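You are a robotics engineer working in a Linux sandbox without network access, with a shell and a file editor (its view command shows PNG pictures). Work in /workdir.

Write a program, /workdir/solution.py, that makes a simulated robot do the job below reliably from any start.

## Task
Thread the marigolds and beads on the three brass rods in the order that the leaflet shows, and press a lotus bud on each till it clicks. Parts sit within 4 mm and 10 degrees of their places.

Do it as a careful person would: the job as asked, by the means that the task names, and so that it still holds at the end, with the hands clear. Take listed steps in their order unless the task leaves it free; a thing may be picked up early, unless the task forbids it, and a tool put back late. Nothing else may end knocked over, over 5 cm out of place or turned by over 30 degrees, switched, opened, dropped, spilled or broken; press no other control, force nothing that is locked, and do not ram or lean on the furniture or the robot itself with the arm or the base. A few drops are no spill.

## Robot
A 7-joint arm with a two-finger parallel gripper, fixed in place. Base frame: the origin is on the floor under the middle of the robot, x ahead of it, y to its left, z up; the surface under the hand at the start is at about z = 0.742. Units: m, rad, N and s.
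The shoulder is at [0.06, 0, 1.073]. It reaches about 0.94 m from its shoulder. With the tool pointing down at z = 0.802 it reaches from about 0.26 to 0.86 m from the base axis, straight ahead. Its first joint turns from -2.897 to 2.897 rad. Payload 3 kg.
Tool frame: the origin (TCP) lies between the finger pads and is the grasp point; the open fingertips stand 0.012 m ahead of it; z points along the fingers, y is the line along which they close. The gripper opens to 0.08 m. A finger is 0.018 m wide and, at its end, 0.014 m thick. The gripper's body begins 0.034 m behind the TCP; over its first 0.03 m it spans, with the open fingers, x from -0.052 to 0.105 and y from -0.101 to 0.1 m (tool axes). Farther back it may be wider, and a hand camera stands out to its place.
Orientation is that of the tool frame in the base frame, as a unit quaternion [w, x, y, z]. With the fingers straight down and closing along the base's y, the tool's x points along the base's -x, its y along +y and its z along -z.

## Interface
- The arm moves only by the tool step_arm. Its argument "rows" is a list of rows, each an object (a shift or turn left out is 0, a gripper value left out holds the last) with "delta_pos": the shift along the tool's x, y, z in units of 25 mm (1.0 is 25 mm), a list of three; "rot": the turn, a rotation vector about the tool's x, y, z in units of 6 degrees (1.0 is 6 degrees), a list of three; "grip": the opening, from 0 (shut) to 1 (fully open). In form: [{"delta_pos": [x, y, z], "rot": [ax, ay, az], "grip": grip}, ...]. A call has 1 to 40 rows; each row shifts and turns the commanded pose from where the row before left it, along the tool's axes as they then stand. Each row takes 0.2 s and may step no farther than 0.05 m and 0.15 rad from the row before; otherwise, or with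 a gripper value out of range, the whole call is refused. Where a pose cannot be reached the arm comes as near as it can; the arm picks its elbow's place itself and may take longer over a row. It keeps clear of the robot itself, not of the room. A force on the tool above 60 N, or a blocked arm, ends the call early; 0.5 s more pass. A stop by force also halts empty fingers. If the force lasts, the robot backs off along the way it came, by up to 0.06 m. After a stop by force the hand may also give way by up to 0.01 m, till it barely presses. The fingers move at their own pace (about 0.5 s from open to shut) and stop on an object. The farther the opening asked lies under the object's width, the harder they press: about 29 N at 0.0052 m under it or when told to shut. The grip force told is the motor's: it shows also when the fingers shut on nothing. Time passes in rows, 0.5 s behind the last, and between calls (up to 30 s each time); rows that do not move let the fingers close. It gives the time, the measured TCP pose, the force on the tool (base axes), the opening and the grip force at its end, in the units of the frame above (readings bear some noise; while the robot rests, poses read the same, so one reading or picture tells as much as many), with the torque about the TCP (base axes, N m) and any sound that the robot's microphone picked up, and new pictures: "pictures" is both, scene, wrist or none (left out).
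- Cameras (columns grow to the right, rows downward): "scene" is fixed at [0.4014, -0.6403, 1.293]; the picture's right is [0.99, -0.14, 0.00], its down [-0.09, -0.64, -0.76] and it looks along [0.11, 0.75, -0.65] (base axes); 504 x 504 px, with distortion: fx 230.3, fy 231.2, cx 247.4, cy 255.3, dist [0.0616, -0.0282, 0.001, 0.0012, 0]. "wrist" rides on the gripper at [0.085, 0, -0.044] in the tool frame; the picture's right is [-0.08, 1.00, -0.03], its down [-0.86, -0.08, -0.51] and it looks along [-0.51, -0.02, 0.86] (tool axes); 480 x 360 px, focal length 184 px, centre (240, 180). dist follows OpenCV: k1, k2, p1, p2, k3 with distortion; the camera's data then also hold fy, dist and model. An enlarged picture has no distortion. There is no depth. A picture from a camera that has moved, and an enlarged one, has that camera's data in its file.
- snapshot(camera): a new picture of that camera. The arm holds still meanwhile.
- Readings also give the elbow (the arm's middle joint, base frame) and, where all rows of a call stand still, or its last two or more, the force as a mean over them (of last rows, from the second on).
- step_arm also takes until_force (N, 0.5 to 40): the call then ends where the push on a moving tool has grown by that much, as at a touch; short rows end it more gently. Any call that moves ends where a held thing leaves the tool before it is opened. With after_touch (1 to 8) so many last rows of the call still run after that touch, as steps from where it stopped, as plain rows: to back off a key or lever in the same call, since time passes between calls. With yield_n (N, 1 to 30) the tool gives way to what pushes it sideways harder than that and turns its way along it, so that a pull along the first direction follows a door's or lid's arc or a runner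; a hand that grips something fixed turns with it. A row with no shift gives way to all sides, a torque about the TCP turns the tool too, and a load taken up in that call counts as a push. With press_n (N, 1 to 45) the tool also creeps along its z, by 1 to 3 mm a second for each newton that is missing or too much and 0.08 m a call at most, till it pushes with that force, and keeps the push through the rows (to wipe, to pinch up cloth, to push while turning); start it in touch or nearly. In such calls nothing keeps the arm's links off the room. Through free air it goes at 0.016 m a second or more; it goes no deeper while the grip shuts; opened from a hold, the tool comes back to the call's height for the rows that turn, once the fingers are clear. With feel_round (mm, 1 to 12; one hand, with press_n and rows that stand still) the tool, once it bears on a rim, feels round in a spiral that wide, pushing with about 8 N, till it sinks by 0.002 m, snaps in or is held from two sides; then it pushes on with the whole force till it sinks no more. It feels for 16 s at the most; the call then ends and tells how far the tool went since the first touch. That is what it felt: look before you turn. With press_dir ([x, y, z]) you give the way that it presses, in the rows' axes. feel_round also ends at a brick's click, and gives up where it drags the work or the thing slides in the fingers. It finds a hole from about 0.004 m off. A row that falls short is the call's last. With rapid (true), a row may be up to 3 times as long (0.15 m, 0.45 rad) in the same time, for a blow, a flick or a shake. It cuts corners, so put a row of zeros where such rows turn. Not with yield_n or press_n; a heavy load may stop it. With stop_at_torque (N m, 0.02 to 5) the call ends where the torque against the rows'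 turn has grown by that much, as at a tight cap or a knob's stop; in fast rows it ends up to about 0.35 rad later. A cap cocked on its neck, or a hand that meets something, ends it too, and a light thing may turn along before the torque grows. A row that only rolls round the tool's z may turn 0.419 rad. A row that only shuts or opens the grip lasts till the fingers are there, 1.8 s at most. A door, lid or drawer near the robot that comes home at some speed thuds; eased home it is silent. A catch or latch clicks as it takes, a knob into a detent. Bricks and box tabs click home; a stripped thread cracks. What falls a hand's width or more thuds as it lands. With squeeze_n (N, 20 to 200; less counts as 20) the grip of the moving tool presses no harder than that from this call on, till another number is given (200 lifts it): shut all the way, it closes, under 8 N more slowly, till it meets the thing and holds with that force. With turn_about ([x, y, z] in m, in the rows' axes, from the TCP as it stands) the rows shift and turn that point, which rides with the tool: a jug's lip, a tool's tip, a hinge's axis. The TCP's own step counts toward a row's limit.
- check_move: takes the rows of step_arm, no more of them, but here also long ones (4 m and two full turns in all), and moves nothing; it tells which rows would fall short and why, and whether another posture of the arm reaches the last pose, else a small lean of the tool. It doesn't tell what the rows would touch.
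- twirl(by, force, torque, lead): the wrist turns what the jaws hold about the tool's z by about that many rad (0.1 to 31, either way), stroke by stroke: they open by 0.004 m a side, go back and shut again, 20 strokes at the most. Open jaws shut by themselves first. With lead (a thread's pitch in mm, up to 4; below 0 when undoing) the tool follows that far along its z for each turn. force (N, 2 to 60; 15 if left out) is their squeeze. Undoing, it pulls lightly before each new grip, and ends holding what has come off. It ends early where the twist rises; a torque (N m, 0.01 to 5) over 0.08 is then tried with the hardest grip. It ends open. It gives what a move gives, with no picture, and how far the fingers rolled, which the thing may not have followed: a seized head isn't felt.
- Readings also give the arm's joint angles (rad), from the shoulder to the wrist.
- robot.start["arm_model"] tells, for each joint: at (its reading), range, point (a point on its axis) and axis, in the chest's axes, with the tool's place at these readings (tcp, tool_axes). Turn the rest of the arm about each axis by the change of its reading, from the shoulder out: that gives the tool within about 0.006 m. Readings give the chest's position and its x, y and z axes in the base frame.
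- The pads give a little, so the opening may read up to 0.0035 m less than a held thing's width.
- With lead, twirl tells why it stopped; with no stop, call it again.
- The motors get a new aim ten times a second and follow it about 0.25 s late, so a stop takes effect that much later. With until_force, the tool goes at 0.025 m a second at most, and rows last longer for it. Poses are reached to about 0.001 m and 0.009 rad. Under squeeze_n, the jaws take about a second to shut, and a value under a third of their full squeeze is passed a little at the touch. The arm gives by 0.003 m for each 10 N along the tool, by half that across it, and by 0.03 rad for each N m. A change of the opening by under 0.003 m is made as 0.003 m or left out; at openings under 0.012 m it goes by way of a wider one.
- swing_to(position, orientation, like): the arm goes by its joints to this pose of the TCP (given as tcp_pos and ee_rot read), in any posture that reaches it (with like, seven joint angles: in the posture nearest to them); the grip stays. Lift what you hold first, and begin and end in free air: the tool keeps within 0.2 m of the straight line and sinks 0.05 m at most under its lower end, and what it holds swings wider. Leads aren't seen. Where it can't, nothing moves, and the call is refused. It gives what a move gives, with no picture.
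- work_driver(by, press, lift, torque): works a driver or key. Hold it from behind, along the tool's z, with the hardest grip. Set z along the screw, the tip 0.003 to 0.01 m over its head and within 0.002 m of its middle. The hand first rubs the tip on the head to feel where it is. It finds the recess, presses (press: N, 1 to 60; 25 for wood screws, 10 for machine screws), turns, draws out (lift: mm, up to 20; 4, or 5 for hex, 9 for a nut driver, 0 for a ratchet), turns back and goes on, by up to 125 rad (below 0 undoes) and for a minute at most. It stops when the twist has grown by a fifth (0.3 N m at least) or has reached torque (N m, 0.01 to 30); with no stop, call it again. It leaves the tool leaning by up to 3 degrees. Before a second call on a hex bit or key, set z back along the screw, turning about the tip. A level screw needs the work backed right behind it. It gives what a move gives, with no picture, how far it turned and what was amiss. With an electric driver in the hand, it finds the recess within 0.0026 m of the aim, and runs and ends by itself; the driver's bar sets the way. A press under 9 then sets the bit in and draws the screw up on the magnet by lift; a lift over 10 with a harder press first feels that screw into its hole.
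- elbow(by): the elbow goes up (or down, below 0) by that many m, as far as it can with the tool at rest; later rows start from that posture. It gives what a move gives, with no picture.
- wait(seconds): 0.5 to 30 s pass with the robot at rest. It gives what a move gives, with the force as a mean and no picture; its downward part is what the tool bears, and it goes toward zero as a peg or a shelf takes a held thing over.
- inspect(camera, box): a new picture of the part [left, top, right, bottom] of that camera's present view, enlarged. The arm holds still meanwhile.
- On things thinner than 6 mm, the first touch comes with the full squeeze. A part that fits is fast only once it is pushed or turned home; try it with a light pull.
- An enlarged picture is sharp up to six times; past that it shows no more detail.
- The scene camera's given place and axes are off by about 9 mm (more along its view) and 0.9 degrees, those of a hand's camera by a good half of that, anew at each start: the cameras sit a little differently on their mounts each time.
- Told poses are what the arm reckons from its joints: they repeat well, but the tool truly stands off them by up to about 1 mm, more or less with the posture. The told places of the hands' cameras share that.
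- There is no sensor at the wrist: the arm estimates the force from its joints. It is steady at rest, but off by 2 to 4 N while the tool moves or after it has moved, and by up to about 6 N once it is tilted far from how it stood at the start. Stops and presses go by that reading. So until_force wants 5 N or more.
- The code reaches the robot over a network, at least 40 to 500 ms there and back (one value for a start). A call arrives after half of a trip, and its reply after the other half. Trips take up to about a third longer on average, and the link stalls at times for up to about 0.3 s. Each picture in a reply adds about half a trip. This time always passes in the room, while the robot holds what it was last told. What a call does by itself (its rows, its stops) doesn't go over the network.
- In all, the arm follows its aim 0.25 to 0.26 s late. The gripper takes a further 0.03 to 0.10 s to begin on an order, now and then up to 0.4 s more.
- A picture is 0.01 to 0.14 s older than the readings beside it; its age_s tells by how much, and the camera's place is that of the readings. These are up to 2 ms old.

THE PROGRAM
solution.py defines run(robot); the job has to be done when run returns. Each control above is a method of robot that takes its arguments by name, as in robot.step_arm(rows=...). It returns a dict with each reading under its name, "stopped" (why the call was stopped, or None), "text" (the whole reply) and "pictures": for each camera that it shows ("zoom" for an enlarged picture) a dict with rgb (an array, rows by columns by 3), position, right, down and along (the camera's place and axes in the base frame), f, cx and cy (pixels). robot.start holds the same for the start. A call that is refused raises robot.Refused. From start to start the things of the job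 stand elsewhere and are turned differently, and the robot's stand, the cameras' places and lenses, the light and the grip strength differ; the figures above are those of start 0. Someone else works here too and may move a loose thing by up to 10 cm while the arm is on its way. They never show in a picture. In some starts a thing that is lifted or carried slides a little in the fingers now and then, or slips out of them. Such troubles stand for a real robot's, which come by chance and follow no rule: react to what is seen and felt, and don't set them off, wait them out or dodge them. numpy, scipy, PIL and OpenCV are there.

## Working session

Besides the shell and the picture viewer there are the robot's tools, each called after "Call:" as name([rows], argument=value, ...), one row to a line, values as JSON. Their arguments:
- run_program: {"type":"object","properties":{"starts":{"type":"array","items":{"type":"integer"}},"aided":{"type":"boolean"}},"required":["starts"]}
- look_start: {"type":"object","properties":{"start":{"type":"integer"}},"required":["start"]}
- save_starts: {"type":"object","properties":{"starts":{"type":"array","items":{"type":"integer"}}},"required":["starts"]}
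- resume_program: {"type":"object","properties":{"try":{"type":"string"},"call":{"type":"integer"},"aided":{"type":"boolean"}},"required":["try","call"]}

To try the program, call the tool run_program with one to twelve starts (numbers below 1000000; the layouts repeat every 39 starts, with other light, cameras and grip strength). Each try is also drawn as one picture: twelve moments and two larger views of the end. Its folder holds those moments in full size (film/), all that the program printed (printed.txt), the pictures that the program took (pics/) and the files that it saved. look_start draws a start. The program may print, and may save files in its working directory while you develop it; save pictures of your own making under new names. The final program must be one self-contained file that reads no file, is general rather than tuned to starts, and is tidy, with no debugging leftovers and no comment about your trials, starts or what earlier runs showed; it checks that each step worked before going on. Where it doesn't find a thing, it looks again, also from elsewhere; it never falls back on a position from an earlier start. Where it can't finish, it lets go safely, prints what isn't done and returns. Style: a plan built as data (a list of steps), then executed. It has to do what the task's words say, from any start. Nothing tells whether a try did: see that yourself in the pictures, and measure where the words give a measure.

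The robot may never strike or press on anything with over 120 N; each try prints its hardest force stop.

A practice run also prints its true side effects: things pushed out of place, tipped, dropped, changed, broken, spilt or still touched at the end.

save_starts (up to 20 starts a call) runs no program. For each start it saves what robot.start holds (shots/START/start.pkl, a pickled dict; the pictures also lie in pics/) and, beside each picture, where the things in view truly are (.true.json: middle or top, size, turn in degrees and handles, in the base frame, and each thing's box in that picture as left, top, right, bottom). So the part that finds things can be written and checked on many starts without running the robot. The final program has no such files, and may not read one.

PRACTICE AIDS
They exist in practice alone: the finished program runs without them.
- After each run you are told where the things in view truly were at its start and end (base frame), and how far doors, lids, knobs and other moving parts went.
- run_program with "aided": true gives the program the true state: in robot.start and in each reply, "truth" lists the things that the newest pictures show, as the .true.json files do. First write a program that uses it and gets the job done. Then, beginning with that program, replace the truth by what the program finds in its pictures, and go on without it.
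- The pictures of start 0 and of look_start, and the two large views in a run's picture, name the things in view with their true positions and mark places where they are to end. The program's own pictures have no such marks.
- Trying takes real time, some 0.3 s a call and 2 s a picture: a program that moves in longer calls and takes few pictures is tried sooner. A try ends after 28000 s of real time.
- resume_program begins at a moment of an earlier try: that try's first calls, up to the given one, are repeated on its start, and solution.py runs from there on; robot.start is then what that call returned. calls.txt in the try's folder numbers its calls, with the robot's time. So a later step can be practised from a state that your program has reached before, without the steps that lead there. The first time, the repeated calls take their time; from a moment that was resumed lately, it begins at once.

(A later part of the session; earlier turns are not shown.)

```bash
cd /workdir && cat src/80_bench.py src/60_parts.py
```

```text
# ---------------------------------------------------------------- what is known of the table

TRAVEL = 0.30  # height of the hand over the table on its way
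HOVER = 0.05  # height of the hand over a grasp while it looks at the part
SIGHTING = 0.07  # height of the hand over a rod's tip while it looks at it
SECOND_SIGHT = 0.06  # how far the camera has to move for a new look to confirm a part
YAWS = np.radians(np.arange(0, 360, 10))
PITCHES = np.radians(np.arange(-140, 141, 10))
# Attitudes of the tool on an upright part: spin about it, pitch along it, and skew of the jaws.
COARSE_GRASPS = grid(YAWS, PITCHES, [0]).reshape(-1, 3)
FINE_GRASPS = np.radians(grid(np.arange(0, 360, 4), np.arange(-140, 141, 5), [-6, 0, 6]).reshape(-1, 3))


@dataclass
class Grasp:
    part: Part
    place: np.ndarray
    axes: np.ndarray
    opening: float
    cost: float
    upright: tuple = (0, 0, -1)  # the way, in the tool's frame, that is to point up at the rod


class Bench:
    """The plinth, the leaflet and the parts as last seen, and the ways of the arm among them."""

    def __init__(self, arm):
        self.arm = arm
        self.plinth = self.leaflet = None
        self.stacks = [[], [], []]
        self.loose = []
        self.fallen = set()  # kinds of which one may lie on its side
        self.clutter = np.zeros((0, 4))

    @property
    def table(self):
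        return ROUGH_TABLE if self.plinth is None else self.plinth[2]

    @property
    def scale(self):
        return self.plinth[4]

    def tip(self, rod):
        return on_plinth(self.plinth, ROD_TIPS[rod])

    def stack_top(self, rod, count=None):
        height = PLINTH[2] + sum(HEIGHT[SHAPE[kind]] for kind in self.stacks[rod][:count])
        return on_plinth(self.plinth, np.array([0, ROD_PLACES[rod], height]))

    def seated(self, kind, rod, count=None):
        """A part as it sits on a rod, over the first count parts there (all, if left out)."""
        return Part(kind, self.stack_top(rod, count) + UP * self.scale * HEIGHT[SHAPE[kind]] / 2, UP)

    def threaded(self):
        return [self.seated(kind, rod, k) for rod, stack in enumerate(self.stacks) for k, kind in enumerate(stack)]

    def part_spheres(self, part):
        spheres = {"marigold": np.c_[lathe([(0.007, 0)], 8), np.full(8, 0.018)],
                   "bead": np.c_[lathe([(0.0035, 0)], 6), np.full(6, 0.0085)],
                   "bud": np.array([[0, 0, -0.017, 0.011], [0, 0, -0.002, 0.015], [0, 0, 0.015, 0.011]])}[part.shape]
        return np.c_[part.centre + self.scale * spheres[:, :3] @ upright_to(part.axis).T, self.scale * spheres[:, 3]]

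    def obstacles(self, but_part=None, but_rod=None):
        """Spheres (x, y, z, radius) that fill out the things on the table."""
        shapes = [np.array([[*SHOULDER[:2], self.table + height, 0.1] for height in (0, 0.1, 0.2)])]

        def add(points, size):
            points = points.reshape(-1, 3)
            shapes.append(np.c_[points, np.full(len(points), size)])

        if self.leaflet is not None:
            add(on_sheet(self.leaflet, grid(np.linspace(-0.21, 0.21, 22), np.linspace(0, 0.297, 14))), 0.008)
        if self.plinth is not None:
            slab = grid(np.linspace(-0.035, 0.035, 6), np.linspace(-0.123, 0.123, 20), [0.015])
            add(on_plinth(self.plinth, slab), 0.009)
            for rod in {0, 1, 2} - {but_rod}:
                add(np.linspace(self.stack_top(rod), self.tip(rod), 18), 0.005)
            shapes += [self.part_spheres(part) for part in self.loose + self.threaded() if part is not but_part]
        return np.concatenate(shapes)

    def hidden(self, view):
        """Mask of the leaflet, the rods, the threaded parts and the fingers in a picture."""
        mask = cover(view, on_sheet(self.leaflet, grid(np.linspace(-0.215, 0.215, 5), np.linspace(0, 0.3, 5)).reshape(-1, 2)))
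        for rod in range(3):
            mask |= cover(view, self.tip(rod) + lathe([(0.005, 0.003), (0.005, -self.scale * (ROD_HEIGHTS[rod] - 0.02))]))
        for part in self.threaded():
            body = {"marigold": BLOOM, "bead": BEAD_BODY, "bud": np.r_[BUD_BODY, BUD_SOCKET]}[part.shape]
            mask |= cover(view, part.centre + 1.2 * self.scale * body)
        for box in hand_boxes(self.arm.opening)[:4]:
            mask |= cover(view, self.arm.place + block(*box) @ self.arm.axes.T)
        return mask

    def look(self, point, around):
        """Take an enlarged picture of the table there, and bring the list of loose parts up to date."""
        view = self.arm.zoom(point, around)
        hidden = self.hidden(view)
        found = [part for part in find_parts(view, self.plinth, hidden, self.fallen) if 0.2 < radius(part.centre) < 0.98]
        for part in found:
            part.first_eye = view.place
        for old in list(self.loose):
            same = [part for part in found if length((part.centre - old.centre)[:2]) < 0.018]
            for part in same:
                if part.kind == old.kind:
                    part.tried, part.first_eye = old.tried, old.first_eye
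                    part.axis = part.axis if part.kind == "bud" else old.axis
                    part.sure = old.sure or length(view.place - old.first_eye) > SECOND_SIGHT
            in_sight = view.shows(old.centre, 0.04 * view.pixels_per_metre(old.centre))
            if same or (in_sight and length(old.centre - point) < around
                        and not (hidden & cover(view, old.centre + BEAD_BODY)).any()):
                self.loose.remove(old)
        self.loose += found
        return view, found

    def travel(self, place, axes):
        """Go up, across at a height that clears everything, and down to a pose. Tells whether the tool got there."""
        arm, spheres = self.arm, self.obstacles()
        if np.isinf(arm.postures(place[None], axes[None])[1][0]):
            return False
        for height in self.table + TRAVEL + np.arange(0, 0.16, 0.03):
            top, joints, strain = arm.above(place, axes, height)
            if np.isinf(strain):
                return False
            _, _, places, tools = arm.chain(np.linspace(arm.above(arm.place, arm.axes, height)[1], joints, 40))
            if hand_clearance(places, tools, 0.08, spheres).min() > 0.035:
                break
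        return (arm.rise(height) and arm.swing(top, axes, joints)
                and self.descend(bend(place, top), axes) and self.descend(place, axes))

    def descend(self, place, axes):
        """Go straight down to a pose, feeling the way where there is little room."""
        arm, spheres = self.arm, self.obstacles()
        if place[2] > arm.place[2] - 0.004:
            return True
        way = np.linspace(arm.place, place, 30)
        points, hinges, _, _ = arm.chain(arm.postures(way, np.tile(axes, (len(way), 1, 1)))[0])
        tight = ((hand_clearance(way, axes, arm.opening, spheres) < 0.008)
                 | (link_clearance(points, hinges, spheres, self.table) < 0.02))
        if tight.any():
            log('TIGHT', tight.sum())  #DEV
            return arm.move(way[max(tight.argmax() - 2, 0)], axes) and arm.feel(place, axes)
        return arm.move(place, axes)

    def rate(self, places, axes, opening, spheres):
        """The cost of working in each of some tool poses; inf where the arm can't or would touch."""
        near = spheres[length(spheres[:, :3] - places[0]) < 0.32]
        tall = spheres[spheres[:, 2] > self.table + 0.02]
        gaps = hand_clearance(places, axes, opening, near)
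        costs = np.full(len(places), np.inf)
        free = np.flatnonzero(gaps > 0.0015)
        if len(free):
            joints, strain = self.arm.postures(places[free], axes[free])
            gaps = np.minimum(gaps[free], link_clearance(*self.arm.chain(joints)[:2], tall, self.table))
            costs[free] = np.where(gaps > 0.0015, strain + 10 * np.exp(-gaps / 0.005) + 2 * np.exp(-gaps / 0.02), np.inf)
        return costs

    def rate_sight(self, places, axes, point, spheres):
        """The cost, for each of some tool poses, of things that stand between the camera and a point."""
        near = spheres[length(spheres[:, :2] - point[:2]) < 0.3]
        gaps = sight_clearance(places + axes @ self.arm.camera.place, point, np.r_[near, spheres[:1]])
        return 3 * np.clip(1.5 - gaps / 0.008, 0, 1)

    def opening_for(self, shape):
        return self.scale * WIDTH[shape] + 0.014

    def lowest_over(self, rod, shape):
        """Where the TCP ends when a part goes on a rod."""
        return self.tip(rod) + UP * (0.011 if shape == "bud" else -0.021)

    def rate_threading(self, rod, shape, axes):
        places = np.tile(self.lowest_over(rod, shape), (len(axes), 1))
        spheres = self.obstacles(but_rod=rod)
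        others = spheres[length(spheres[:, :2] - self.tip(rod)[:2]) > 0.03]
        return (self.rate(places, axes, self.opening_for(shape), spheres)
                + self.rate_sight(self.tip(rod) + SIGHTING * UP, attitude(heading(axes)), self.tip(rod), others))

    def threading_costs(self, rod, shape):
        """For each pitch of the grasp, the cost of the easiest way to put the part on a rod."""
        axes = attitude(*grid(YAWS[::2], PITCHES).reshape(-1, 2).T)
        costs = self.rate_threading(rod, shape, axes).reshape(-1, len(PITCHES)).min(0)
        return np.where(abs(PITCHES) < 1.75, np.minimum(costs + PITCHES ** 2, 1e3), 1e3)

    def floor_under(self, part, view):
        """The height of what a part lies on: the plinth, a board or the table."""
        if (abs((part.centre - self.plinth[:3]) @ turn_z(self.plinth[3]))[:2] < self.scale * PLINTH[:2] / 2).all():
            return self.table + self.scale * PLINTH[2]
        return self.table + BOARD * lies_on_board(view, part, self.table)

    def underside(self, part):
        return max(self.table, part.centre[2] - self.scale * half_height(part.shape, part.axis))

    def best_grasp(self, part, axes, costs):
        """The cheapest of some tool attitudes for taking a part where it lies."""
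        opening = self.opening_for(part.shape)
        floor, boxes = self.underside(part), hand_boxes(opening)
        lift = floor + np.maximum(0.002 + lowest(axes, boxes[:2]), 0.006 + lowest(axes, boxes[2:])) - part.centre[2]
        places = part.centre + np.maximum(lift, 0)[:, None] * (UP - 0.3 * axes[:, :, 2] * [1, 1, 0])
        costs = (costs + 2.5 * np.arccos(np.clip(-axes[:, 2, 2], -1, 1)) ** 2 + 30 * axes[:, 2, 1] ** 2
                 + 0.05 * abs(wrap(heading(axes) - heading(self.arm.axes))))
        costs += (np.maximum(lift - 0.004, 0) / 0.005) ** 2
        usable = np.flatnonzero((lift < 0.0108) & (costs < 20))
        if not len(usable):
            return Grasp(part, part.centre, axes[0], opening, np.inf)
        places, axes, costs = places[usable], axes[usable], costs[usable]
        spheres = self.obstacles(but_part=part)
        costs += self.rate(places, axes, opening, spheres) + self.rate_sight(places + HOVER * UP, axes, part.centre, spheres)
        for failed in part.tried:
            costs += 1 + 4 * np.exp(-((axes - failed) ** 2).sum((1, 2)))
        clutter = self.clutter[self.clutter[:, 2] + self.clutter[:, 3] > floor + 0.004]
        costs += 5 * np.exp(-np.maximum(hand_clearance(places, axes, opening, clutter), 0) / 0.003)
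        best = costs.argmin()
        return Grasp(part, places[best], axes[best], opening, costs[best])

    def grasp_to_thread(self, part, threading):
        """A grasp across the part's axis, given what each pitch will cost at the rod."""
        grasps = []
        for angles in (COARSE_GRASPS, FINE_GRASPS):
            spin, pitch, skew = angles.T
            axes = attitude(spin + azimuth(part.centre), pitch) @ turn(np.outer(skew, [1, 0, 0]))
            costs = np.interp(pitch, PITCHES, threading) + 10 * abs(skew)
            for end in [part.axis] if part.kind == "bud" or part.axis[2] > 0.9 else [part.axis, -part.axis]:
                grasps.append(self.best_grasp(part, upright_to(end) @ axes, costs))
                grasps[-1].upright = end @ grasps[-1].axes
            best = min(grasps, key=lambda grasp: grasp.cost)
            if best.cost < 5:
                break
        return best

    def grasp_to_shift(self, part):
        """A grasp that will do to take the part elsewhere on the table."""
        return self.grasp_to_thread(part, np.zeros(len(PITCHES)))

    def free_spots(self, view):
        """Places with bare table all round that a picture shows, the handiest first."""
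        cell = 0.01
        points = grid(np.arange(-0.2, 0.8, cell), np.arange(-0.8, 0.8, cell), [self.table])[:, :, 0]
        rgb = view.colour_of(points)
        usual = np.median(brightness(rgb)[view.shows(points) & (length(points - self.plinth[:3]) < 0.25)])
        bare = view.shows(points) & (length(contrast(rgb)[..., :2]) < 0.06) & (abs(brightness(rgb) - usual) < 0.3)
        bare &= (points - self.plinth[:3]) @ turn_z(azimuth(self.plinth))[:, 0] > -0.26
        room = ndimage.distance_transform_edt(ndimage.binary_closing(bare)) * cell
        keep = (room > 0.045) & (radius(points) > 0.32) & (radius(points) < 0.68)
        spots, things = points[keep], self.obstacles()
        apart = (length(spots[:, None, :2] - things[:, :2]) - things[:, 3]).min(1, initial=1)
        merit = np.minimum(room[keep], 0.08) + np.minimum(apart, 0.13) - 0.1 * abs(radius(spots) - 0.5)
        return [spots[k] for k in np.argsort(-merit) if apart[k] > 0.05]


# ---------------------------------------------------------------- loose parts

@dataclass(eq=False)
class Part:
    kind: str
    centre: np.ndarray
    axis: np.ndarray  # points up once the part is on its rod
    tried: tuple = ()  # tool attitudes in which taking it has failed
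    first_eye: np.ndarray = None  # from where the camera first saw it there
    sure: bool = False  # it was seen there from a second place, too

    @property
    def shape(self):
        return SHAPE[self.kind]


def upright_to(axis):
    """The shortest turn that takes the vertical to an axis."""
    hinge = np.cross(UP, axis + [1e-9, 0, 0])
    return turn(unit(hinge) * np.arctan2(length(hinge), axis[..., 2])[..., None])


def peaks(score, least, apart):
    """Cells where a score has its local tops, the highest first."""
    score = ndimage.gaussian_filter(score, 1)
    tops = np.argwhere((score == ndimage.maximum_filter(score, 2 * apart + 1)) & (score > least))
    kept = []
    for top in sorted(tops, key=lambda cell: -score[tuple(cell)]):
        if all(length(top - other) > apart for other in kept):
            kept.append(top)
    return [tuple(top) for top in kept]


def cover(view, points):
    """Mask of what a convex set of points hides in a picture."""
    mask = np.zeros(view.raw.shape[:2], np.uint8)
    points = points[(points - view.place) @ view.axes[:, 2] > 0.01]
    if len(points) > 2:
        cv2.fillConvexPoly(mask, cv2.convexHull(np.clip(view.project(points), -3e4, 3e4).astype(np.int32)), 1)
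    return mask > 0


QUARTER = np.linspace(0, np.pi / 2, 7)
BEAD_BODY = lathe([(0.0062 + 0.0053 * np.cos(a), side * (0.0027 + 0.0053 * np.sin(a))) for a in QUARTER for side in (1, -1)])
BUD_BODY = lathe([(0.008, -0.013), (0.0122, -0.009), (0.0146, -0.002), (0.013, 0.006), (0.0072, 0.016), (0.001, 0.025)])
BUD_SOCKET = lathe([(0.0092, -0.025), (0.0092, -0.013)])
BLOOM = lathe([(0.006 + 0.0184 * np.cos(a), side * 0.0170 * np.sin(a)) for a in QUARTER for side in (1, -1)])
EYELET = lathe([(0.0061, 0.0155), (0.0053, 0.018)])
BODY_AND_TRIM = {"marigold": (BLOOM, EYELET), "bead": (BEAD_BODY, np.zeros((0, 3))), "bud": (BUD_BODY, BUD_SOCKET)}
RESTING_TILTS = {"marigold": (0.86, np.pi / 2), "bead": (np.pi / 2,), "bud": (np.pi / 2,)}


def half_height(shape, axis):
    return (axis[2] ** 2 * HEIGHT[shape] + (1 - axis[2] ** 2) * WIDTH[shape]) / 2


def resting_pose(view, kind, near, floor, scale):
    """Centre and axis of the part seen near a point: it stands, or lies pointing any way."""
    shape, pixel, image = SHAPE[kind], view.project(near), view.image(1)
    green = greenness(image) > 0.12
    around = view.colour_of(near + lathe([(0.022, 0)]))
    shiny = (goldness(image) > np.median(goldness(around)) + 0.1) | (brightness(image) > np.percentile(brightness(around), 80) + 0.1)
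    ink = {"bud": pinkness(image) > 0.25, "bead": shiny, **bloom_masks(image)}[kind] | green
    ink = ndimage.minimum_filter(ndimage.binary_fill_holes(ink), 4 if kind == "white" else 1)

    def cut(mask, reach):
        size = 2 * int(reach * view.pixels_per_metre(near)) + 1
        return cv2.getRectSubPix(mask.astype(np.float32), (size, size), tuple(pixel - 0.5))

    filled, trimmed = 2 * cut(ink, 0.046) - 1, 3 * cut(green, 0.046) - (kind != "bud")
    best = (-np.inf, None, None)
    for axis in [UP, *lathe([(np.sin(tilt), np.cos(tilt)) for tilt in RESTING_TILTS[shape]], 24)]:
        centre = view.at_height(pixel, floor + scale * half_height(shape, axis))
        facing = 1 if kind == "bud" else np.sign(axis @ (view.place - centre))
        body, trim = (cover(view, centre + scale * piece @ upright_to(facing * axis).T) for piece in BODY_AND_TRIM[shape])
        match = (cv2.matchTemplate(filled, cut(body | trim, 0.03), cv2.TM_CCORR)
                 + cv2.matchTemplate(trimmed, cut(trim, 0.03), cv2.TM_CCORR)) * (1.04 if axis is UP else 1)
        if match.max() > best[0]:
            shift = np.array(np.unravel_index(match.argmax(), match.shape))[::-1] - len(match) // 2
            best = (match.max(), view.at_height(pixel + shift, centre[2]), axis)
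    return best[1:]


def bloom_masks(rgb):
    """The petal masks of a picture; white petals are told from the table by their ruffles."""
    ground = ndimage.uniform_filter(rgb[..., 1], 5)
    masks = petal_masks(rgb)
    masks["white"] &= ndimage.uniform_filter(abs(rgb[..., 1] - ground), 5) > 0.015 * ground
    return masks


def petal_masks(rgb):
    r, g, b = chroma(rgb)
    return {"orange": (r - b > 0.6) & (g < 0.64 * r) & (g > b + 0.08),
            "yellow": (r - b > 0.55) & (g >= 0.64 * r),
            "white": (abs(r - b) < 0.3) & (abs(r - g) < 0.15)}


def find_parts(view, plinth, hidden, fallen):
    """Rough poses of the loose parts in a picture, leaving out the pixels under the mask hidden.

    Marigolds are found by their eyelets; those of the kinds that may have fallen also by their petals alone.
    """
    cell, table, scale = 0.001, plinth[2], plinth[4]
    corners = view.at_height(grid([0, view.size[0]], [0, view.size[1]]).reshape(-1, 2), table)
    middle = view.at_height(view.centre, table)
    low, high = np.maximum(corners.min(0), middle - 0.35), np.minimum(corners.max(0), middle + 0.35)
    points = grid(np.arange(low[0], high[0], cell), np.arange(low[1], high[1], cell), [table + 0.02])[:, :, 0]
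    pixels = view.project(points)
    columns, rows = np.moveaxis(np.clip(pixels, 0, view.size - 1).astype(int), -1, 0)
    shown = view.shows(points) & ~hidden[rows, columns]
    rgb = cv2.GaussianBlur(view.colour(pixels), (0, 0), 0.7)
    r, g, b = chroma(rgb)

    def share(mask, inner, outer):
        reach = length(grid(*[np.arange(-int(outer / cell) - 3, int(outer / cell) + 4) * cell / scale] * 2))
        ring = ((reach >= inner) & (reach <= outer)).astype(np.float32)
        return cv2.filter2D((mask * shown).astype(np.float32), -1, ring / ring.sum(), borderType=cv2.BORDER_CONSTANT)

    def at(spot, height):
        return view.at_height(pixels[spot], table + scale * height)

    green, gold = greenness(rgb) > 0.13, goldness(rgb) > 0.3
    on_slab = cover(view, on_plinth(plinth, SLAB.points * [1.2, 1.06, 1]))[rows, columns]
    pink = np.where(on_slab, pinkness(rgb) > 0.45, (redness(rgb) > 0.3) & (g < b + 0.06))
    plain = share((abs(r - g) < 0.35) & (abs(g - b) < 0.3) & ~green, 0.03, 0.045) > 0.25
    petals = bloom_masks(rgb)
    parts = []
    blooms = {kind: share(mask, 0.008, 0.016) for kind, mask in petals.items()}
    for spot in peaks((share(green, 0.003, 0.0055) - 2 * share(green, 0.009, 0.012)) * plain, 0.4, 20):
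        centre = at(spot, BOARD / 2 + HEIGHT["marigold"]) - UP * scale * HEIGHT["marigold"] / 2
        body = view.at_height(view.project(centre + 0.006 * UP), table + 0.02)
        body = tuple(np.clip((body - low)[:2] / cell, 0, np.subtract(shown.shape, 1)).astype(int))
        kind = max(blooms, key=lambda k: blooms[k][body])
        if blooms[kind][body] > 0.55 and share(pink, 0, 0.025)[spot] < 0.03:
            parts.append(Part(kind, centre, UP))
    for spot in peaks((share(pink, 0, 0.011) - share(pink, 0.026, 0.03)) * plain, 0.35, 20):
        parts.append(Part("bud", *resting_pose(view, "bud", points[spot], table + BOARD / 2, scale)))
    for kind in sorted(fallen & set(petals)):
        for spot in peaks((share(petals[kind], 0, 0.016) - share(petals[kind], 0.029, 0.033)) * plain, 0.85, 20):
            centre = at(spot, WIDTH["marigold"] / 2)
            if all(length(centre - other.centre) > 0.028 for other in parts):
                parts.append(Part(kind, centre, UP))
    gold &= share(share(petals["orange"] | petals["yellow"] | green, 0, 0.019) > 0.85, 0, 0.021) < 1e-3
    for spot in peaks((share(gold, 0.003, 0.011) - 1.5 * share(gold, 0.016, 0.02)) * plain, 0.35, 14):
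        glint = rgb[length(points - points[spot]) < 0.0095][:, :2].mean(1).std()
        if glint > 0.085:
            parts.append(Part("bead", at(spot, (BOARD + HEIGHT["bead"]) / 2), UP))
    margin = 0.02 * view.pixels_per_metre(middle)
    return [part for part in parts if view.shows(part.centre, margin)]


def capped(tint, low, high):
    return lambda rgb: np.clip(tint(rgb), low, high)


def saturation(rgb):
    r, _, b = chroma(rgb)
    return r - b


def pieces_of(kind, towards):
    """The pieces by which a part is measured, seen from a direction (in the part's own axes)."""
    if kind == "bud":
        def beside_body(points):
            offset = points - [0, 0, -0.002]
            return (points[:, 2] < -0.016) & ((length(np.cross(offset, towards)) > 0.0155) | (offset @ towards > 0))
        return [Piece(BUD_BODY, capped(redness, 0, 0.5), noise=0.0005),
                Piece(BUD_SOCKET, capped(greenness, -0.1, 0.25), counts=beside_body)]
    near_end = [1, 1, np.sign(towards[2])]
    if kind == "bead":
        pieces = [Piece(BEAD_BODY, capped(saturation, 0.1, 0.8))]
    else:
        pieces = [Piece(BLOOM, contrast if kind == "white" else capped(saturation, 0.3, 0.8), noise=0.0015),
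                  Piece(EYELET * near_end, capped(greenness, -0.3, 0.25))]
    bore = lathe([(0.0033, HEIGHT[SHAPE[kind]] / 2 - 0.0017)]) * near_end
    return pieces + [Piece(bore, lambda rgb: -brightness(rgb), samples=24)] * bool(abs(towards[2]) > 0.65)


def measure_part(views, part, scale, spread, reaches, frame=np.eye(3), squash=None):
    """The part's pose as the views show it, and the share of its outline that was seen.

    spread tells how far it may have shifted and turned (three values each) along the frame's axes.
    For a gripped part, squash tells about how much of its width is left along the second of them.
    """
    axes = upright_to(part.axis)

    def tilt(change):
        return turn(frame @ change[3:6]) @ axes

    def place(change, points):
        size = scale * (1 + change[6]) * frame * [1, change[7], 1] @ frame.T
        return part.centre + frame @ change[:3] + points @ tilt(change).T @ size

    sightings = [(view, piece) for view in views for piece in pieces_of(part.kind, unit(view.place - part.centre) @ axes)]
    change, seen = fit_outlines(sightings, place, np.append(np.zeros(7), squash or 1),
                                np.append(spread, [0.004, 0.03 if squash else 0.001]), reaches)
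    return Part(part.kind, part.centre + frame @ change[:3], tilt(change)[:, 2]), seen


def sight_eyelet(view, near, scale, span):
    """Where the top of an upright marigold's eyelet is, within span of a point, and how sure that is (0 to 1)."""
    piece = Piece(EYELET - UP * HEIGHT["marigold"] / 2, capped(greenness, -0.3, 0.25))
    shift, score = slide_outlines(view, [piece], lambda points: near + scale * points, span)
    return view.at_height(view.project(near) + shift, near[2]), score


def shows_part(view, part, scale):
    """Whether a picture has the colours of an upright part where that part should be."""
    def colours(points):
        return image[cover(view, part.centre + scale * points)]

    if not view.shows(part.centre, 10):
        return False
    image = view.image(1)
    if part.kind == "bud":
        log('sits', (redness(colours(0.8 * BUD_BODY)) > 0.17).mean().round(2), ask=part)  #DEV
        return (redness(colours(0.8 * BUD_BODY)) > 0.17).mean() > 0.6 and (greenness(colours(0.8 * BUD_BODY)) > 0.12).mean() < 0.03
    if part.kind == "bead":
        body = colours(0.8 * BEAD_BODY)
        log('sits', (goldness(body) > 0.25).mean().round(2), (greenness(body) > 0.12).mean().round(3), ask=part)  #DEV
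        return (goldness(body) > 0.25).mean() > 0.5 and (greenness(body) > 0.12).mean() < 0.03
    log('sits', (greenness(colours(EYELET)) > 0.12).mean().round(2), petal_masks(colours(0.8 * BLOOM))[part.kind].mean().round(2), ask=part)  #DEV
    return (greenness(colours(EYELET)) > 0.12).mean() > 0.2 and petal_masks(colours(0.8 * BLOOM))[part.kind].mean() > 0.4


def is_wood(rgb):
    r, g, b = chroma(rgb)
    return (r - b > 0.12) & (r - g > 0.06) & (r - g < 0.4) & (g - b < 0.3)


def lies_on_board(view, part, table):
    ring = np.append(part.centre[:2], table + BOARD) + lathe([(0.5 * WIDTH[part.shape] + 0.007, 0)])
    return is_wood(view.colour_of(ring)).mean() > 0.45


def find_clutter(view, near, table):
    """Spheres (x, y, z, radius) over the boards and the cloth that lie around a point."""
    offsets = np.arange(-0.15, 0.15, 0.005)
    points = grid(near[0] + offsets, near[1] + offsets, [table + BOARD])[:, :, 0]
    rgb = cv2.blur(view.colour_of(points), (2, 2))
    r, g, _ = chroma(rgb)
    wood = is_wood(rgb) & (length(points - near) < 0.07)
    spheres = []
    for mask, least, size in ((wood, 3, BOARD / 2), (g - r > 0.15, 6, 0.02)):
        spots = points[ndimage.binary_opening(mask & view.shows(points), np.ones((least, least)))]
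        spheres.append(np.c_[spots[:, :2], np.full((len(spots), 2), [table + size, size])])
    return np.concatenate(spheres)
```

```bash
cd /workdir && cat src/20_view.py src/30_fit.py src/40_plinth.py src/50_leaflet.py; dev/mk.sh
```

```text
# ---------------------------------------------------------------- pictures

class View:
    """A picture with its camera. Colours are balanced so that the table is grey."""

    def __init__(self, picture, tool=np.eye(3), mount=np.zeros(6), white=np.ones(3)):
        self.raw = np.asarray(picture["rgb"])
        self.size = np.array(self.raw.shape[1::-1])
        self.f = np.array([picture["f"], picture.get("fy") or picture["f"]])
        self.centre = np.array([picture["cx"], picture["cy"]])
        self.dist = np.array(picture.get("dist", np.zeros(5)), float)
        self.told_place = np.array(picture["position"], float)
        self.told_axes = np.array([picture["right"], picture["down"], picture["along"]], float).T
        self.tool, self.white = tool, white
        self.remount(mount)

    def remount(self, mount):
        """Correct the told camera pose by a shift and a turn, both in tool axes."""
        self.place = self.told_place + self.tool @ mount[:3]
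        self.axes = self.tool @ turn(mount[3:]) @ self.tool.T @ self.told_axes

    def project(self, points):
        local = (points - self.place) @ self.axes
        flat = local[..., :2] / np.maximum(local[..., 2:], 1e-4)
        if self.dist.any():
            r2 = np.minimum((flat ** 2).sum(-1, keepdims=True), 3.0)
            flat = flat * (1 + self.dist[0] * r2 + self.dist[1] * r2 ** 2)
        return flat * self.f + self.centre

    def rays(self, pixels):
        flat = (np.asarray(pixels, float) - self.centre) / self.f
        return unit(np.concatenate([flat, np.ones_like(flat[..., :1])], -1) @ self.axes.T)

    def at_height(self, pixels, height):
        rays = self.rays(pixels)
        return self.place + rays * (height - self.place[2]) / np.minimum(rays[..., 2:], -1e-3)

    def pixels_per_metre(self, point):
        return self.f[0] / np.maximum((point - self.place) @ self.axes[:, 2], 1e-3)

    def shows(self, points, margin=2):
        pixels = self.project(points)
        return ((pixels > margin) & (pixels < self.size - margin)).all(-1)

    def colour(self, pixels):
        """Balanced colour (0 to about 1) at an array of pixel positions."""
        where = np.clip(pixels, -9, 9000).astype(np.float32).reshape(-1, pixels.shape[-2], 2) - 0.5
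        rgb = cv2.remap(self.raw.astype(np.float32), where, None, cv2.INTER_LINEAR, borderMode=cv2.BORDER_REPLICATE)
        return rgb.reshape(*pixels.shape[:-1], 3) / (255 * self.white)

    def colour_of(self, points):
        return self.colour(self.project(points))

    def image(self, blur):
        return cv2.GaussianBlur(self.raw.astype(np.float32), (0, 0), blur) / (255 * self.white)

    def table_white(self, near):
        """Colour cast, from the table around a point."""
        span = np.linspace(-0.25, 0.25, 40)
        points = grid(near[0] + span, near[1] + span, [ROUGH_TABLE]).reshape(-1, 3)
        rgb = self.colour_of(points[self.shows(points)]) * self.white
        rgb = rgb[(rgb.max(1) < 0.98) & (rgb.min(1) > 0.12)]
        casts = rgb / rgb.mean(1, keepdims=True)
        alike = length(casts[:, None] - casts[None]) < 0.03
        return casts[alike[alike.sum(1).argmax()]].mean(0)


def chroma(rgb):
    return np.moveaxis(rgb / (rgb.max(-1, keepdims=True) + 0.04), -1, 0)


def redness(rgb):
    r, g, b = chroma(rgb)
    return r - g - 1.2 * np.maximum(g - b, 0)


def goldness(rgb):
    r, g, b = chroma(rgb)
    return np.minimum(r, g) - b - 2 * np.maximum(g - r, 0)


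def greenness(rgb):
    r, g, b = chroma(rgb)
    return g - np.maximum(r, b)


def pinkness(rgb):
    r, g, b = chroma(rgb)
    return np.minimum(r - g, 3 * (b - g) + 0.1)


# ---------------------------------------------------------------- fitting shapes to pictures

@dataclass
class Piece:
    """A convex piece of a thing. Its tint is a colour measure that steps down at its outline."""
    points: np.ndarray
    tint: callable
    noise: float = 0.0002  # how rough the outline is (m)
    samples: int = 48
    counts: callable = None  # tells which points of the outline can be relied on


def lathe(profile, sides=40):
    """Points of a turned shape, from (radius, height) pairs."""
    angles = np.linspace(0, 2 * np.pi, sides, endpoint=False)
    return np.array([[r * np.cos(a), r * np.sin(a), h] for r, h in profile for a in angles])


def block(low, high):
    return grid(*zip(low, high)).reshape(-1, 3)


def outline(view, piece, place):
    """Evenly spread points of a piece's outline: on the piece, in the picture, and their normals."""
    pixels = view.project(place(piece.points))
    ring = cv2.convexHull(pixels.astype(np.float32), returnPoints=False)[:, 0]
    ring = np.append(ring, ring[0])
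    sides = np.diff(pixels[ring], axis=0)
    run = np.append(0, np.cumsum(length(sides)))
    at = np.interp((np.arange(piece.samples) + 0.5) * run[-1] / piece.samples, run, np.arange(len(ring)))
    side, share = np.minimum(at.astype(int), len(sides) - 1), (at % 1)[:, None]
    points = piece.points[ring[side]] * (1 - share) + piece.points[ring[side + 1]] * share
    keep = view.shows(place(points), 4)
    if piece.counts:
        keep &= piece.counts(points)
    return points[keep], view.project(place(points[keep])), unit(sides[side[keep]])[:, ::-1] * [1, -1]


def find_edges(view, piece, place, reach):
    """Look for the piece's edge up to reach (m) either side of its outline."""
    points, pixels, normals = outline(view, piece, place)
    if len(points) < 3:
        return None
    density = view.pixels_per_metre(place(points))
    span = max(reach * np.median(density), 2.0)
    width = max(span / 8, 1.0)
    offsets = np.arange(-span - 3 * width, span + 3 * width, 0.5)
    lines = pixels[:, None] + offsets[:, None] * normals[:, None]
    across = (normals[:, ::-1] * [1, -1])[:, None]
    tint = piece.tint(np.mean([view.colour(lines + k * across) for k in (-1.5, 0, 1.5)], axis=0))
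    steps = -5 * width * ndimage.gaussian_filter1d(tint, 2 * width, axis=1, order=1, mode="nearest")
    steps = length(steps) if steps.ndim == 3 else steps
    best = (steps * np.where(abs(offsets) <= span, 1 - 0.5 * (offsets / span) ** 2, 0)).argmax(1)
    before, peak, after = (steps[np.arange(len(best)), np.clip(best + k, 0, len(offsets) - 1)] for k in (-1, 0, 1))
    shift = np.clip(0.5 * (after - before) / np.maximum(2 * peak - before - after, 1e-9), -1, 1)
    found = pixels + (offsets[best] + 0.5 * shift)[:, None] * normals
    clear = (peak > 0.06) & (peak >= before) & (peak >= after)
    return points, found, normals, clear / np.hypot(piece.noise * density, 0.5)


def fit_outlines(sightings, place, guess, spread, reaches):
    """Fit a pose to (view, piece) pairs. place(pose, points) sets the points out in the room.

    Gives the pose and the share of the outlines on which an edge was seen.
    """
    guess = np.array(guess, float)
    pose = guess

    def misses(pose):
        return np.concatenate([((view.project(place(pose, points)) - found) * normals).sum(1) * weights
                               for view, (points, found, normals, weights) in edges])

    def residuals(change):
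        miss = misses(guess + change * spread)
        return np.append(np.sign(miss) * np.sqrt(np.log1p((miss / slack) ** 2)) * slack / 2, change)

    for reach in reaches:
        edges = [(view, find_edges(view, piece, lambda p: place(pose, p), reach)) for view, piece in sightings]
        edges = [(view, edge) for view, edge in edges if edge is not None]
        if not edges:
            return guess, 0.0
        slack = max(1.0, reach / 0.001)
        pose = guess + least_squares(residuals, (pose - guess) / spread, method="lm", ftol=1e-4).x * spread
    weights = np.concatenate([edge[3] for _, edge in edges])
    return pose, np.mean((weights > 0) & (abs(misses(pose)) < 2.5))


def slide_outlines(view, pieces, place, span):
    """Slide the outlines over the picture by up to span (m). Gives the best shift (pixels) and its score."""
    density = float(view.pixels_per_metre(place(pieces[0].points.mean(0))))
    far, blur = int(min(span * density, 200)), max(1.0, 0.00015 * density)
    image = view.image(blur)
    score = 0
    for piece in pieces:
        tint = np.atleast_3d(piece.tint(image))
        down, right = (np.pad(g * 2.5 * blur, ((far, far), (far, far), (0, 0))) for g in np.gradient(tint, axis=(0, 1)))
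        _, pixels, normals = outline(view, piece, place)
        for (u, v), normal in zip(pixels.astype(int), normals):
            window = np.s_[v:v + 2 * far + 1, u:u + 2 * far + 1]
            step = -normal[0] * right[window] - normal[1] * down[window]
            step = length(step) if step.shape[2] > 1 else step[..., 0]
            score = score + np.tanh(step / 0.15) / len(pixels) / len(pieces)
    if np.ndim(score) == 0:
        return np.zeros(2), 0.0
    return np.array(np.unravel_index(score.argmax(), score.shape))[::-1] - far, score.max()


def find_mount(views):
    """How the hand's camera truly sits, from points that several of its pictures share."""
    sift = cv2.SIFT_create(900, contrastThreshold=0.01, enable_precise_upscale=True)
    marks = [sift.detectAndCompute(cv2.cvtColor(view.raw, cv2.COLOR_RGB2GRAY), None) for view in views]
    pairs = []
    for i, (spots_a, looks_a) in enumerate(marks):
        for j, (spots_b, looks_b) in enumerate(marks[:i]):
            both = np.array([(spots_a[m.queryIdx].pt, spots_b[m.trainIdx].pt)
                             for m, rival in cv2.BFMatcher().knnMatch(looks_a, looks_b, k=2)
                             if m.distance < 0.7 * rival.distance]).reshape(-1, 2, 2) + 0.5
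            pairs.append((views[i], views[j], both[length(both[:, 0] - both[:, 1]) > 3]))

    def misses(mount):
        for view in views:
            view.remount(mount)
        out = []
        for a, b, both in pairs:
            ray_a, ray_b, base = a.rays(both[:, 0]), b.rays(both[:, 1]), b.place - a.place
            lever = np.hypot(length(np.cross(base, ray_a)), length(np.cross(base, ray_b))) + 1e-9
            out.append(np.cross(ray_a, ray_b) @ base / lever * a.f[0])
        return np.concatenate(out)

    mount = np.zeros(6)
    for limit in (8, 2, 0.8):
        keep = abs(misses(mount)) < limit
        mount = least_squares(lambda m: np.append(misses(m)[keep], 10 * m), mount,
                              loss="cauchy", f_scale=limit / 4, x_scale=0.01).x
    return mount


# ---------------------------------------------------------------- the plinth and its rods

def locate_plinth(views, near, span):
    """Best place (x, y, yaw) for the plinth's red top around a point, and how well it matches."""
    cell = 0.004
    offsets = np.arange(-span - 0.16, span + 0.16, cell)
    points = grid(near[0] + offsets, near[1] + offsets, [near[2] + 0.015])[:, :, 0]
    shown = [view.shows(points) for view in views]
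    red = sum(np.clip(redness(view.colour_of(points)) / 0.15 - 0.6, 0, 1) * seen for view, seen in zip(views, shown))
    red = (red / np.maximum(sum(shown), 1)).astype(np.float32)
    around = grid(*[np.arange(-40, 41) * cell] * 2)
    allowed = (length(points[..., :2] - near[:2]) < span) & (radius(points) > 0.25) & (radius(points) < 0.8)
    best = (-1, None)
    for yaw in np.radians(np.arange(0, 180, 3)):
        beyond = (abs(around @ turn_z(yaw)[:2, :2]) - PLINTH[:2] / 2).max(-1)
        top, rim = beyond < 0, (beyond > 0.004) & (beyond < 0.024)
        match = cv2.filter2D(red, -1, (top / top.sum() - rim / rim.sum()).astype(np.float32)) * allowed
        spot = points[np.unravel_index(match.argmax(), match.shape)]
        if match.max() > best[0]:
            best = (match.max(), np.array([spot[0], spot[1], wrap(2 * yaw, 2 * azimuth(spot)) / 2]))
    return best[1], best[0]


def on_plinth(pose, points):
    """Points of the plinth in the room. Its pose is x, y, the table's height, yaw and scale."""
    return pose[:3] + pose[4] * points @ turn_z(pose[3]).T


def brightness(rgb):
    return np.log(rgb[..., :2].mean(-1) + 0.05)


def contrast(rgb):
    r, g, b = chroma(rgb)
    return np.stack([r - g, g - b, 0.4 * brightness(rgb)], -1)


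def sight_tip(view, near, scale, bare, span):
    """Pixel of a rod's tip that is expected near a point, and how sure that is (0 to 1)."""
    cone = [(ROD_RADIUS, -bare), (ROD_RADIUS, -ROD_TAPER), (ROD_END, 0)]
    pieces = [Piece(lathe(cone), contrast, counts=lambda p: (p[:, 2] > 1e-4 - bare) & (p[:, 2] < -ROD_TAPER)),
              Piece(lathe(cone[1:]), contrast, counts=lambda p: (p[:, 2] > 1e-4 - ROD_TAPER) & (p[:, 2] < -1e-4)),
              Piece(lathe(cone[2:]), brightness, samples=24, counts=lambda p: p @ (view.place - near) > 0)]
    shift, score = slide_outlines(view, pieces, lambda p: near + scale * p, span)
    tip = view.at_height(view.project(near) + shift, near[2])
    shift, _ = fit_outlines([(view, piece) for piece in pieces], lambda d, p: tip + view.axes[:, :2] @ d + scale * p,
                            np.zeros(2), 0.002, (0.0005,))
    return view.project(tip + view.axes[:, :2] @ shift), score


def fit_rods(sightings, pose, mount):
    """Refine the plinth's pose and the camera's mount from (view, rod, pixel) sightings of the tips."""
    def misses(x):
        out = []
        for view, rod, pixel in sightings:
            view.remount(x[5:])
            tip = on_plinth(x[:5], ROD_TIPS[rod])
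            out.append((view.project(tip) - pixel) / view.pixels_per_metre(tip) / 0.00025)
        return np.append(out, (x[5:] - mount) / np.repeat([0.0008, 0.002], 3))

    fit = least_squares(misses, np.append(pose, mount), loss="soft_l1", f_scale=2)
    fit = least_squares(misses, fit.x, loss="cauchy", f_scale=3)
    return fit.x[:5], fit.x[5:], 0.00025 * length(fit.fun[:-6].reshape(-1, 2))


ROD_RADIUS, ROD_TAPER, ROD_END = 0.0025, 0.005, 0.001
ROD_TIPS = np.c_[np.zeros(3), ROD_PLACES, ROD_HEIGHTS]
SLAB = Piece(block(PLINTH * [-0.5, -0.5, 0], PLINTH * [0.5, 0.5, 1]), lambda rgb: np.clip(redness(rgb), 0.03, 0.3), noise=0.0008, samples=80)


# ---------------------------------------------------------------- the leaflet

SHEET = Piece(block([-0.21, 0, 0], [0.21, 0.297, 0]), contrast, noise=0.001, samples=80)
PANEL = Piece(block([0.009, 0.016, 0], [0.193, 0.075, 0]), redness, noise=0.001)  # the maroon plan view
LEAN = 1.11


def on_sheet(pose, points):
    """Points (across, up) of the sheet in the room. Its pose is its foot's middle, yaw, lean and scale."""
    across, up = np.array([0, -1.0, 0]), np.array([np.cos(pose[4]), 0, np.sin(pose[4])])
    return pose[:3] + pose[5] * points[..., :2] @ np.array([across, up]) @ turn_z(pose[3]).T


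def find_leaflet(views, plinth):
    """The leaflet's pose, found by its maroon panel, and how well that panel matches (0 to 1)."""
    middle, half = PANEL.points.mean(0)[:2], np.ptp(PANEL.points, axis=0)[:2] / 2
    probes = grid(np.linspace(-1.12, 1.12, 12), np.linspace(-1.35, 1.35, 6)).reshape(-1, 2)
    inside = abs(probes).max(1) < 1
    weights = np.where(inside, 1 / inside.sum(), -1 / (~inside).sum())
    inked = []
    for view in views:
        r, g, b = chroma(view.image(0.7))
        slab = cover(view, on_plinth(plinth, SLAB.points * [1.2, 1.06, 1]))
        maroon = (r - g > 0.25) & (r - g > 3 * abs(g - b)) & ~slab
        inked.append(np.pad(maroon | ((r - b > 0.3) & ndimage.binary_dilation(maroon, iterations=8)), 1))

    def best_of(centres, yaws):
        best = (-np.inf, None, None)
        for yaw in yaws:
            points = centres.reshape(-1, 1, 3) + on_sheet(np.array([0, 0, 0, yaw, LEAN, 1]), probes * half)
            match = 0
            for view, ink in zip(views, inked):
                columns, rows = np.moveaxis(np.clip(view.project(points) + 1, 0, view.size + 1).astype(int), -1, 0)
                match += ink[rows, columns] @ weights / len(views)
            if match.max() > best[0]:
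                best = (match.max(), centres.reshape(-1, 3)[match.argmax()], yaw)
        return best

    centre = plinth[:3] + UP * middle[1] * np.sin(LEAN)
    _, centre, yaw = best_of(centre + grid(*[np.arange(-0.54, 0.55, 0.012)] * 2, [0]), plinth[3] + np.arange(-1.05, 1.1, 0.15))
    match, centre, yaw = best_of(centre + grid(*[np.arange(-0.021, 0.022, 0.003)] * 2, [0]), yaw + np.arange(-0.15, 0.16, 0.025))
    pose = np.append(centre, [yaw, LEAN, 1])
    pose[:3] -= on_sheet(pose, middle) - centre
    pose, _ = fit_outlines([(view, piece) for view in views for piece in (PANEL, SHEET)], on_sheet, pose,
                           np.array([0.01, 0.01, 0.002, 0.05, 0.01, 0.005]), (0.008, 0.004))
    return pose, match


INKS = {"orange": (0.55, 0.28), "yellow": (0.22, 0.62), "white": (0.02, 0.03), "bead": (0.28, 0.40)}
FINISHED_PICTURE = np.array([-0.10, 0.05])


def blobs(mask, least):
    """Middles (row, column) of a mask's patches of at least that many cells, the largest first."""
    _, _, stats, middles = cv2.connectedComponentsWithStats(mask.astype(np.uint8))
    return [middles[k, ::-1] for k in 1 + np.argsort(-stats[1:, 4]) if stats[k, 4] >= least]


def read_order(view, leaflet):
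    """The kinds of parts on each rod of the leaflet's finished picture, from the bottom up; None if unclear."""
    cell = 0.0004
    page = FINISHED_PICTURE + grid(np.arange(-0.07, 0.07, cell), np.arange(-0.04, 0.046, cell))
    rgb = view.colour_of(on_sheet(leaflet, page))
    paper = np.median(rgb, axis=(0, 1))
    rgb = cv2.GaussianBlur(rgb / paper, (0, 0), 1.5)
    buds = blobs((pinkness(rgb) > 0.3) & (rgb[..., 0] > 0.6), 40)
    if len(buds) < 3:
        return None
    buds = sorted((page[0, 0] + cell * middle for middle in buds[:3]), key=lambda bud: bud[0])
    drawn = (buds[2][0] - buds[0][0]) / (ROD_PLACES[0] - ROD_PLACES[2])

    def best_below(bud, depth, room):
        """The least mismatch for the stack under a depth, with its kinds."""
        if room < 0.003:
            return (0.0 if room > -0.003 else np.inf), []
        options = []
        for shape in ("marigold", "bead"):
            spots = grid(*[[-0.2, 0, 0.2]] * 2) * [WIDTH[shape], HEIGHT[shape]] - [0, depth + HEIGHT[shape] / 2]
            ink = contrast(view.colour_of(on_sheet(leaflet, bud + drawn * spots)) / paper)[..., :2]
            miss, kind = min((length(ink - INKS[k]).mean(), k) for k in INKS if SHAPE[k] == shape)
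            rest, kinds = best_below(bud, depth + HEIGHT[shape], room - HEIGHT[shape])
            options.append((rest + miss * HEIGHT[shape], kinds + [kind]))
        return min(options)

    rooms = ROD_HEIGHTS - PLINTH[2] - SOCKET_DEPTH
    stacks = [best_below(bud, 0.029, room) for bud, room in zip(buds, rooms)]
    if any(miss > 0.15 * room for (miss, _), room in zip(stacks, rooms)):
        return None
    return [kinds for _, kinds in stacks]


1694 solution.py
```

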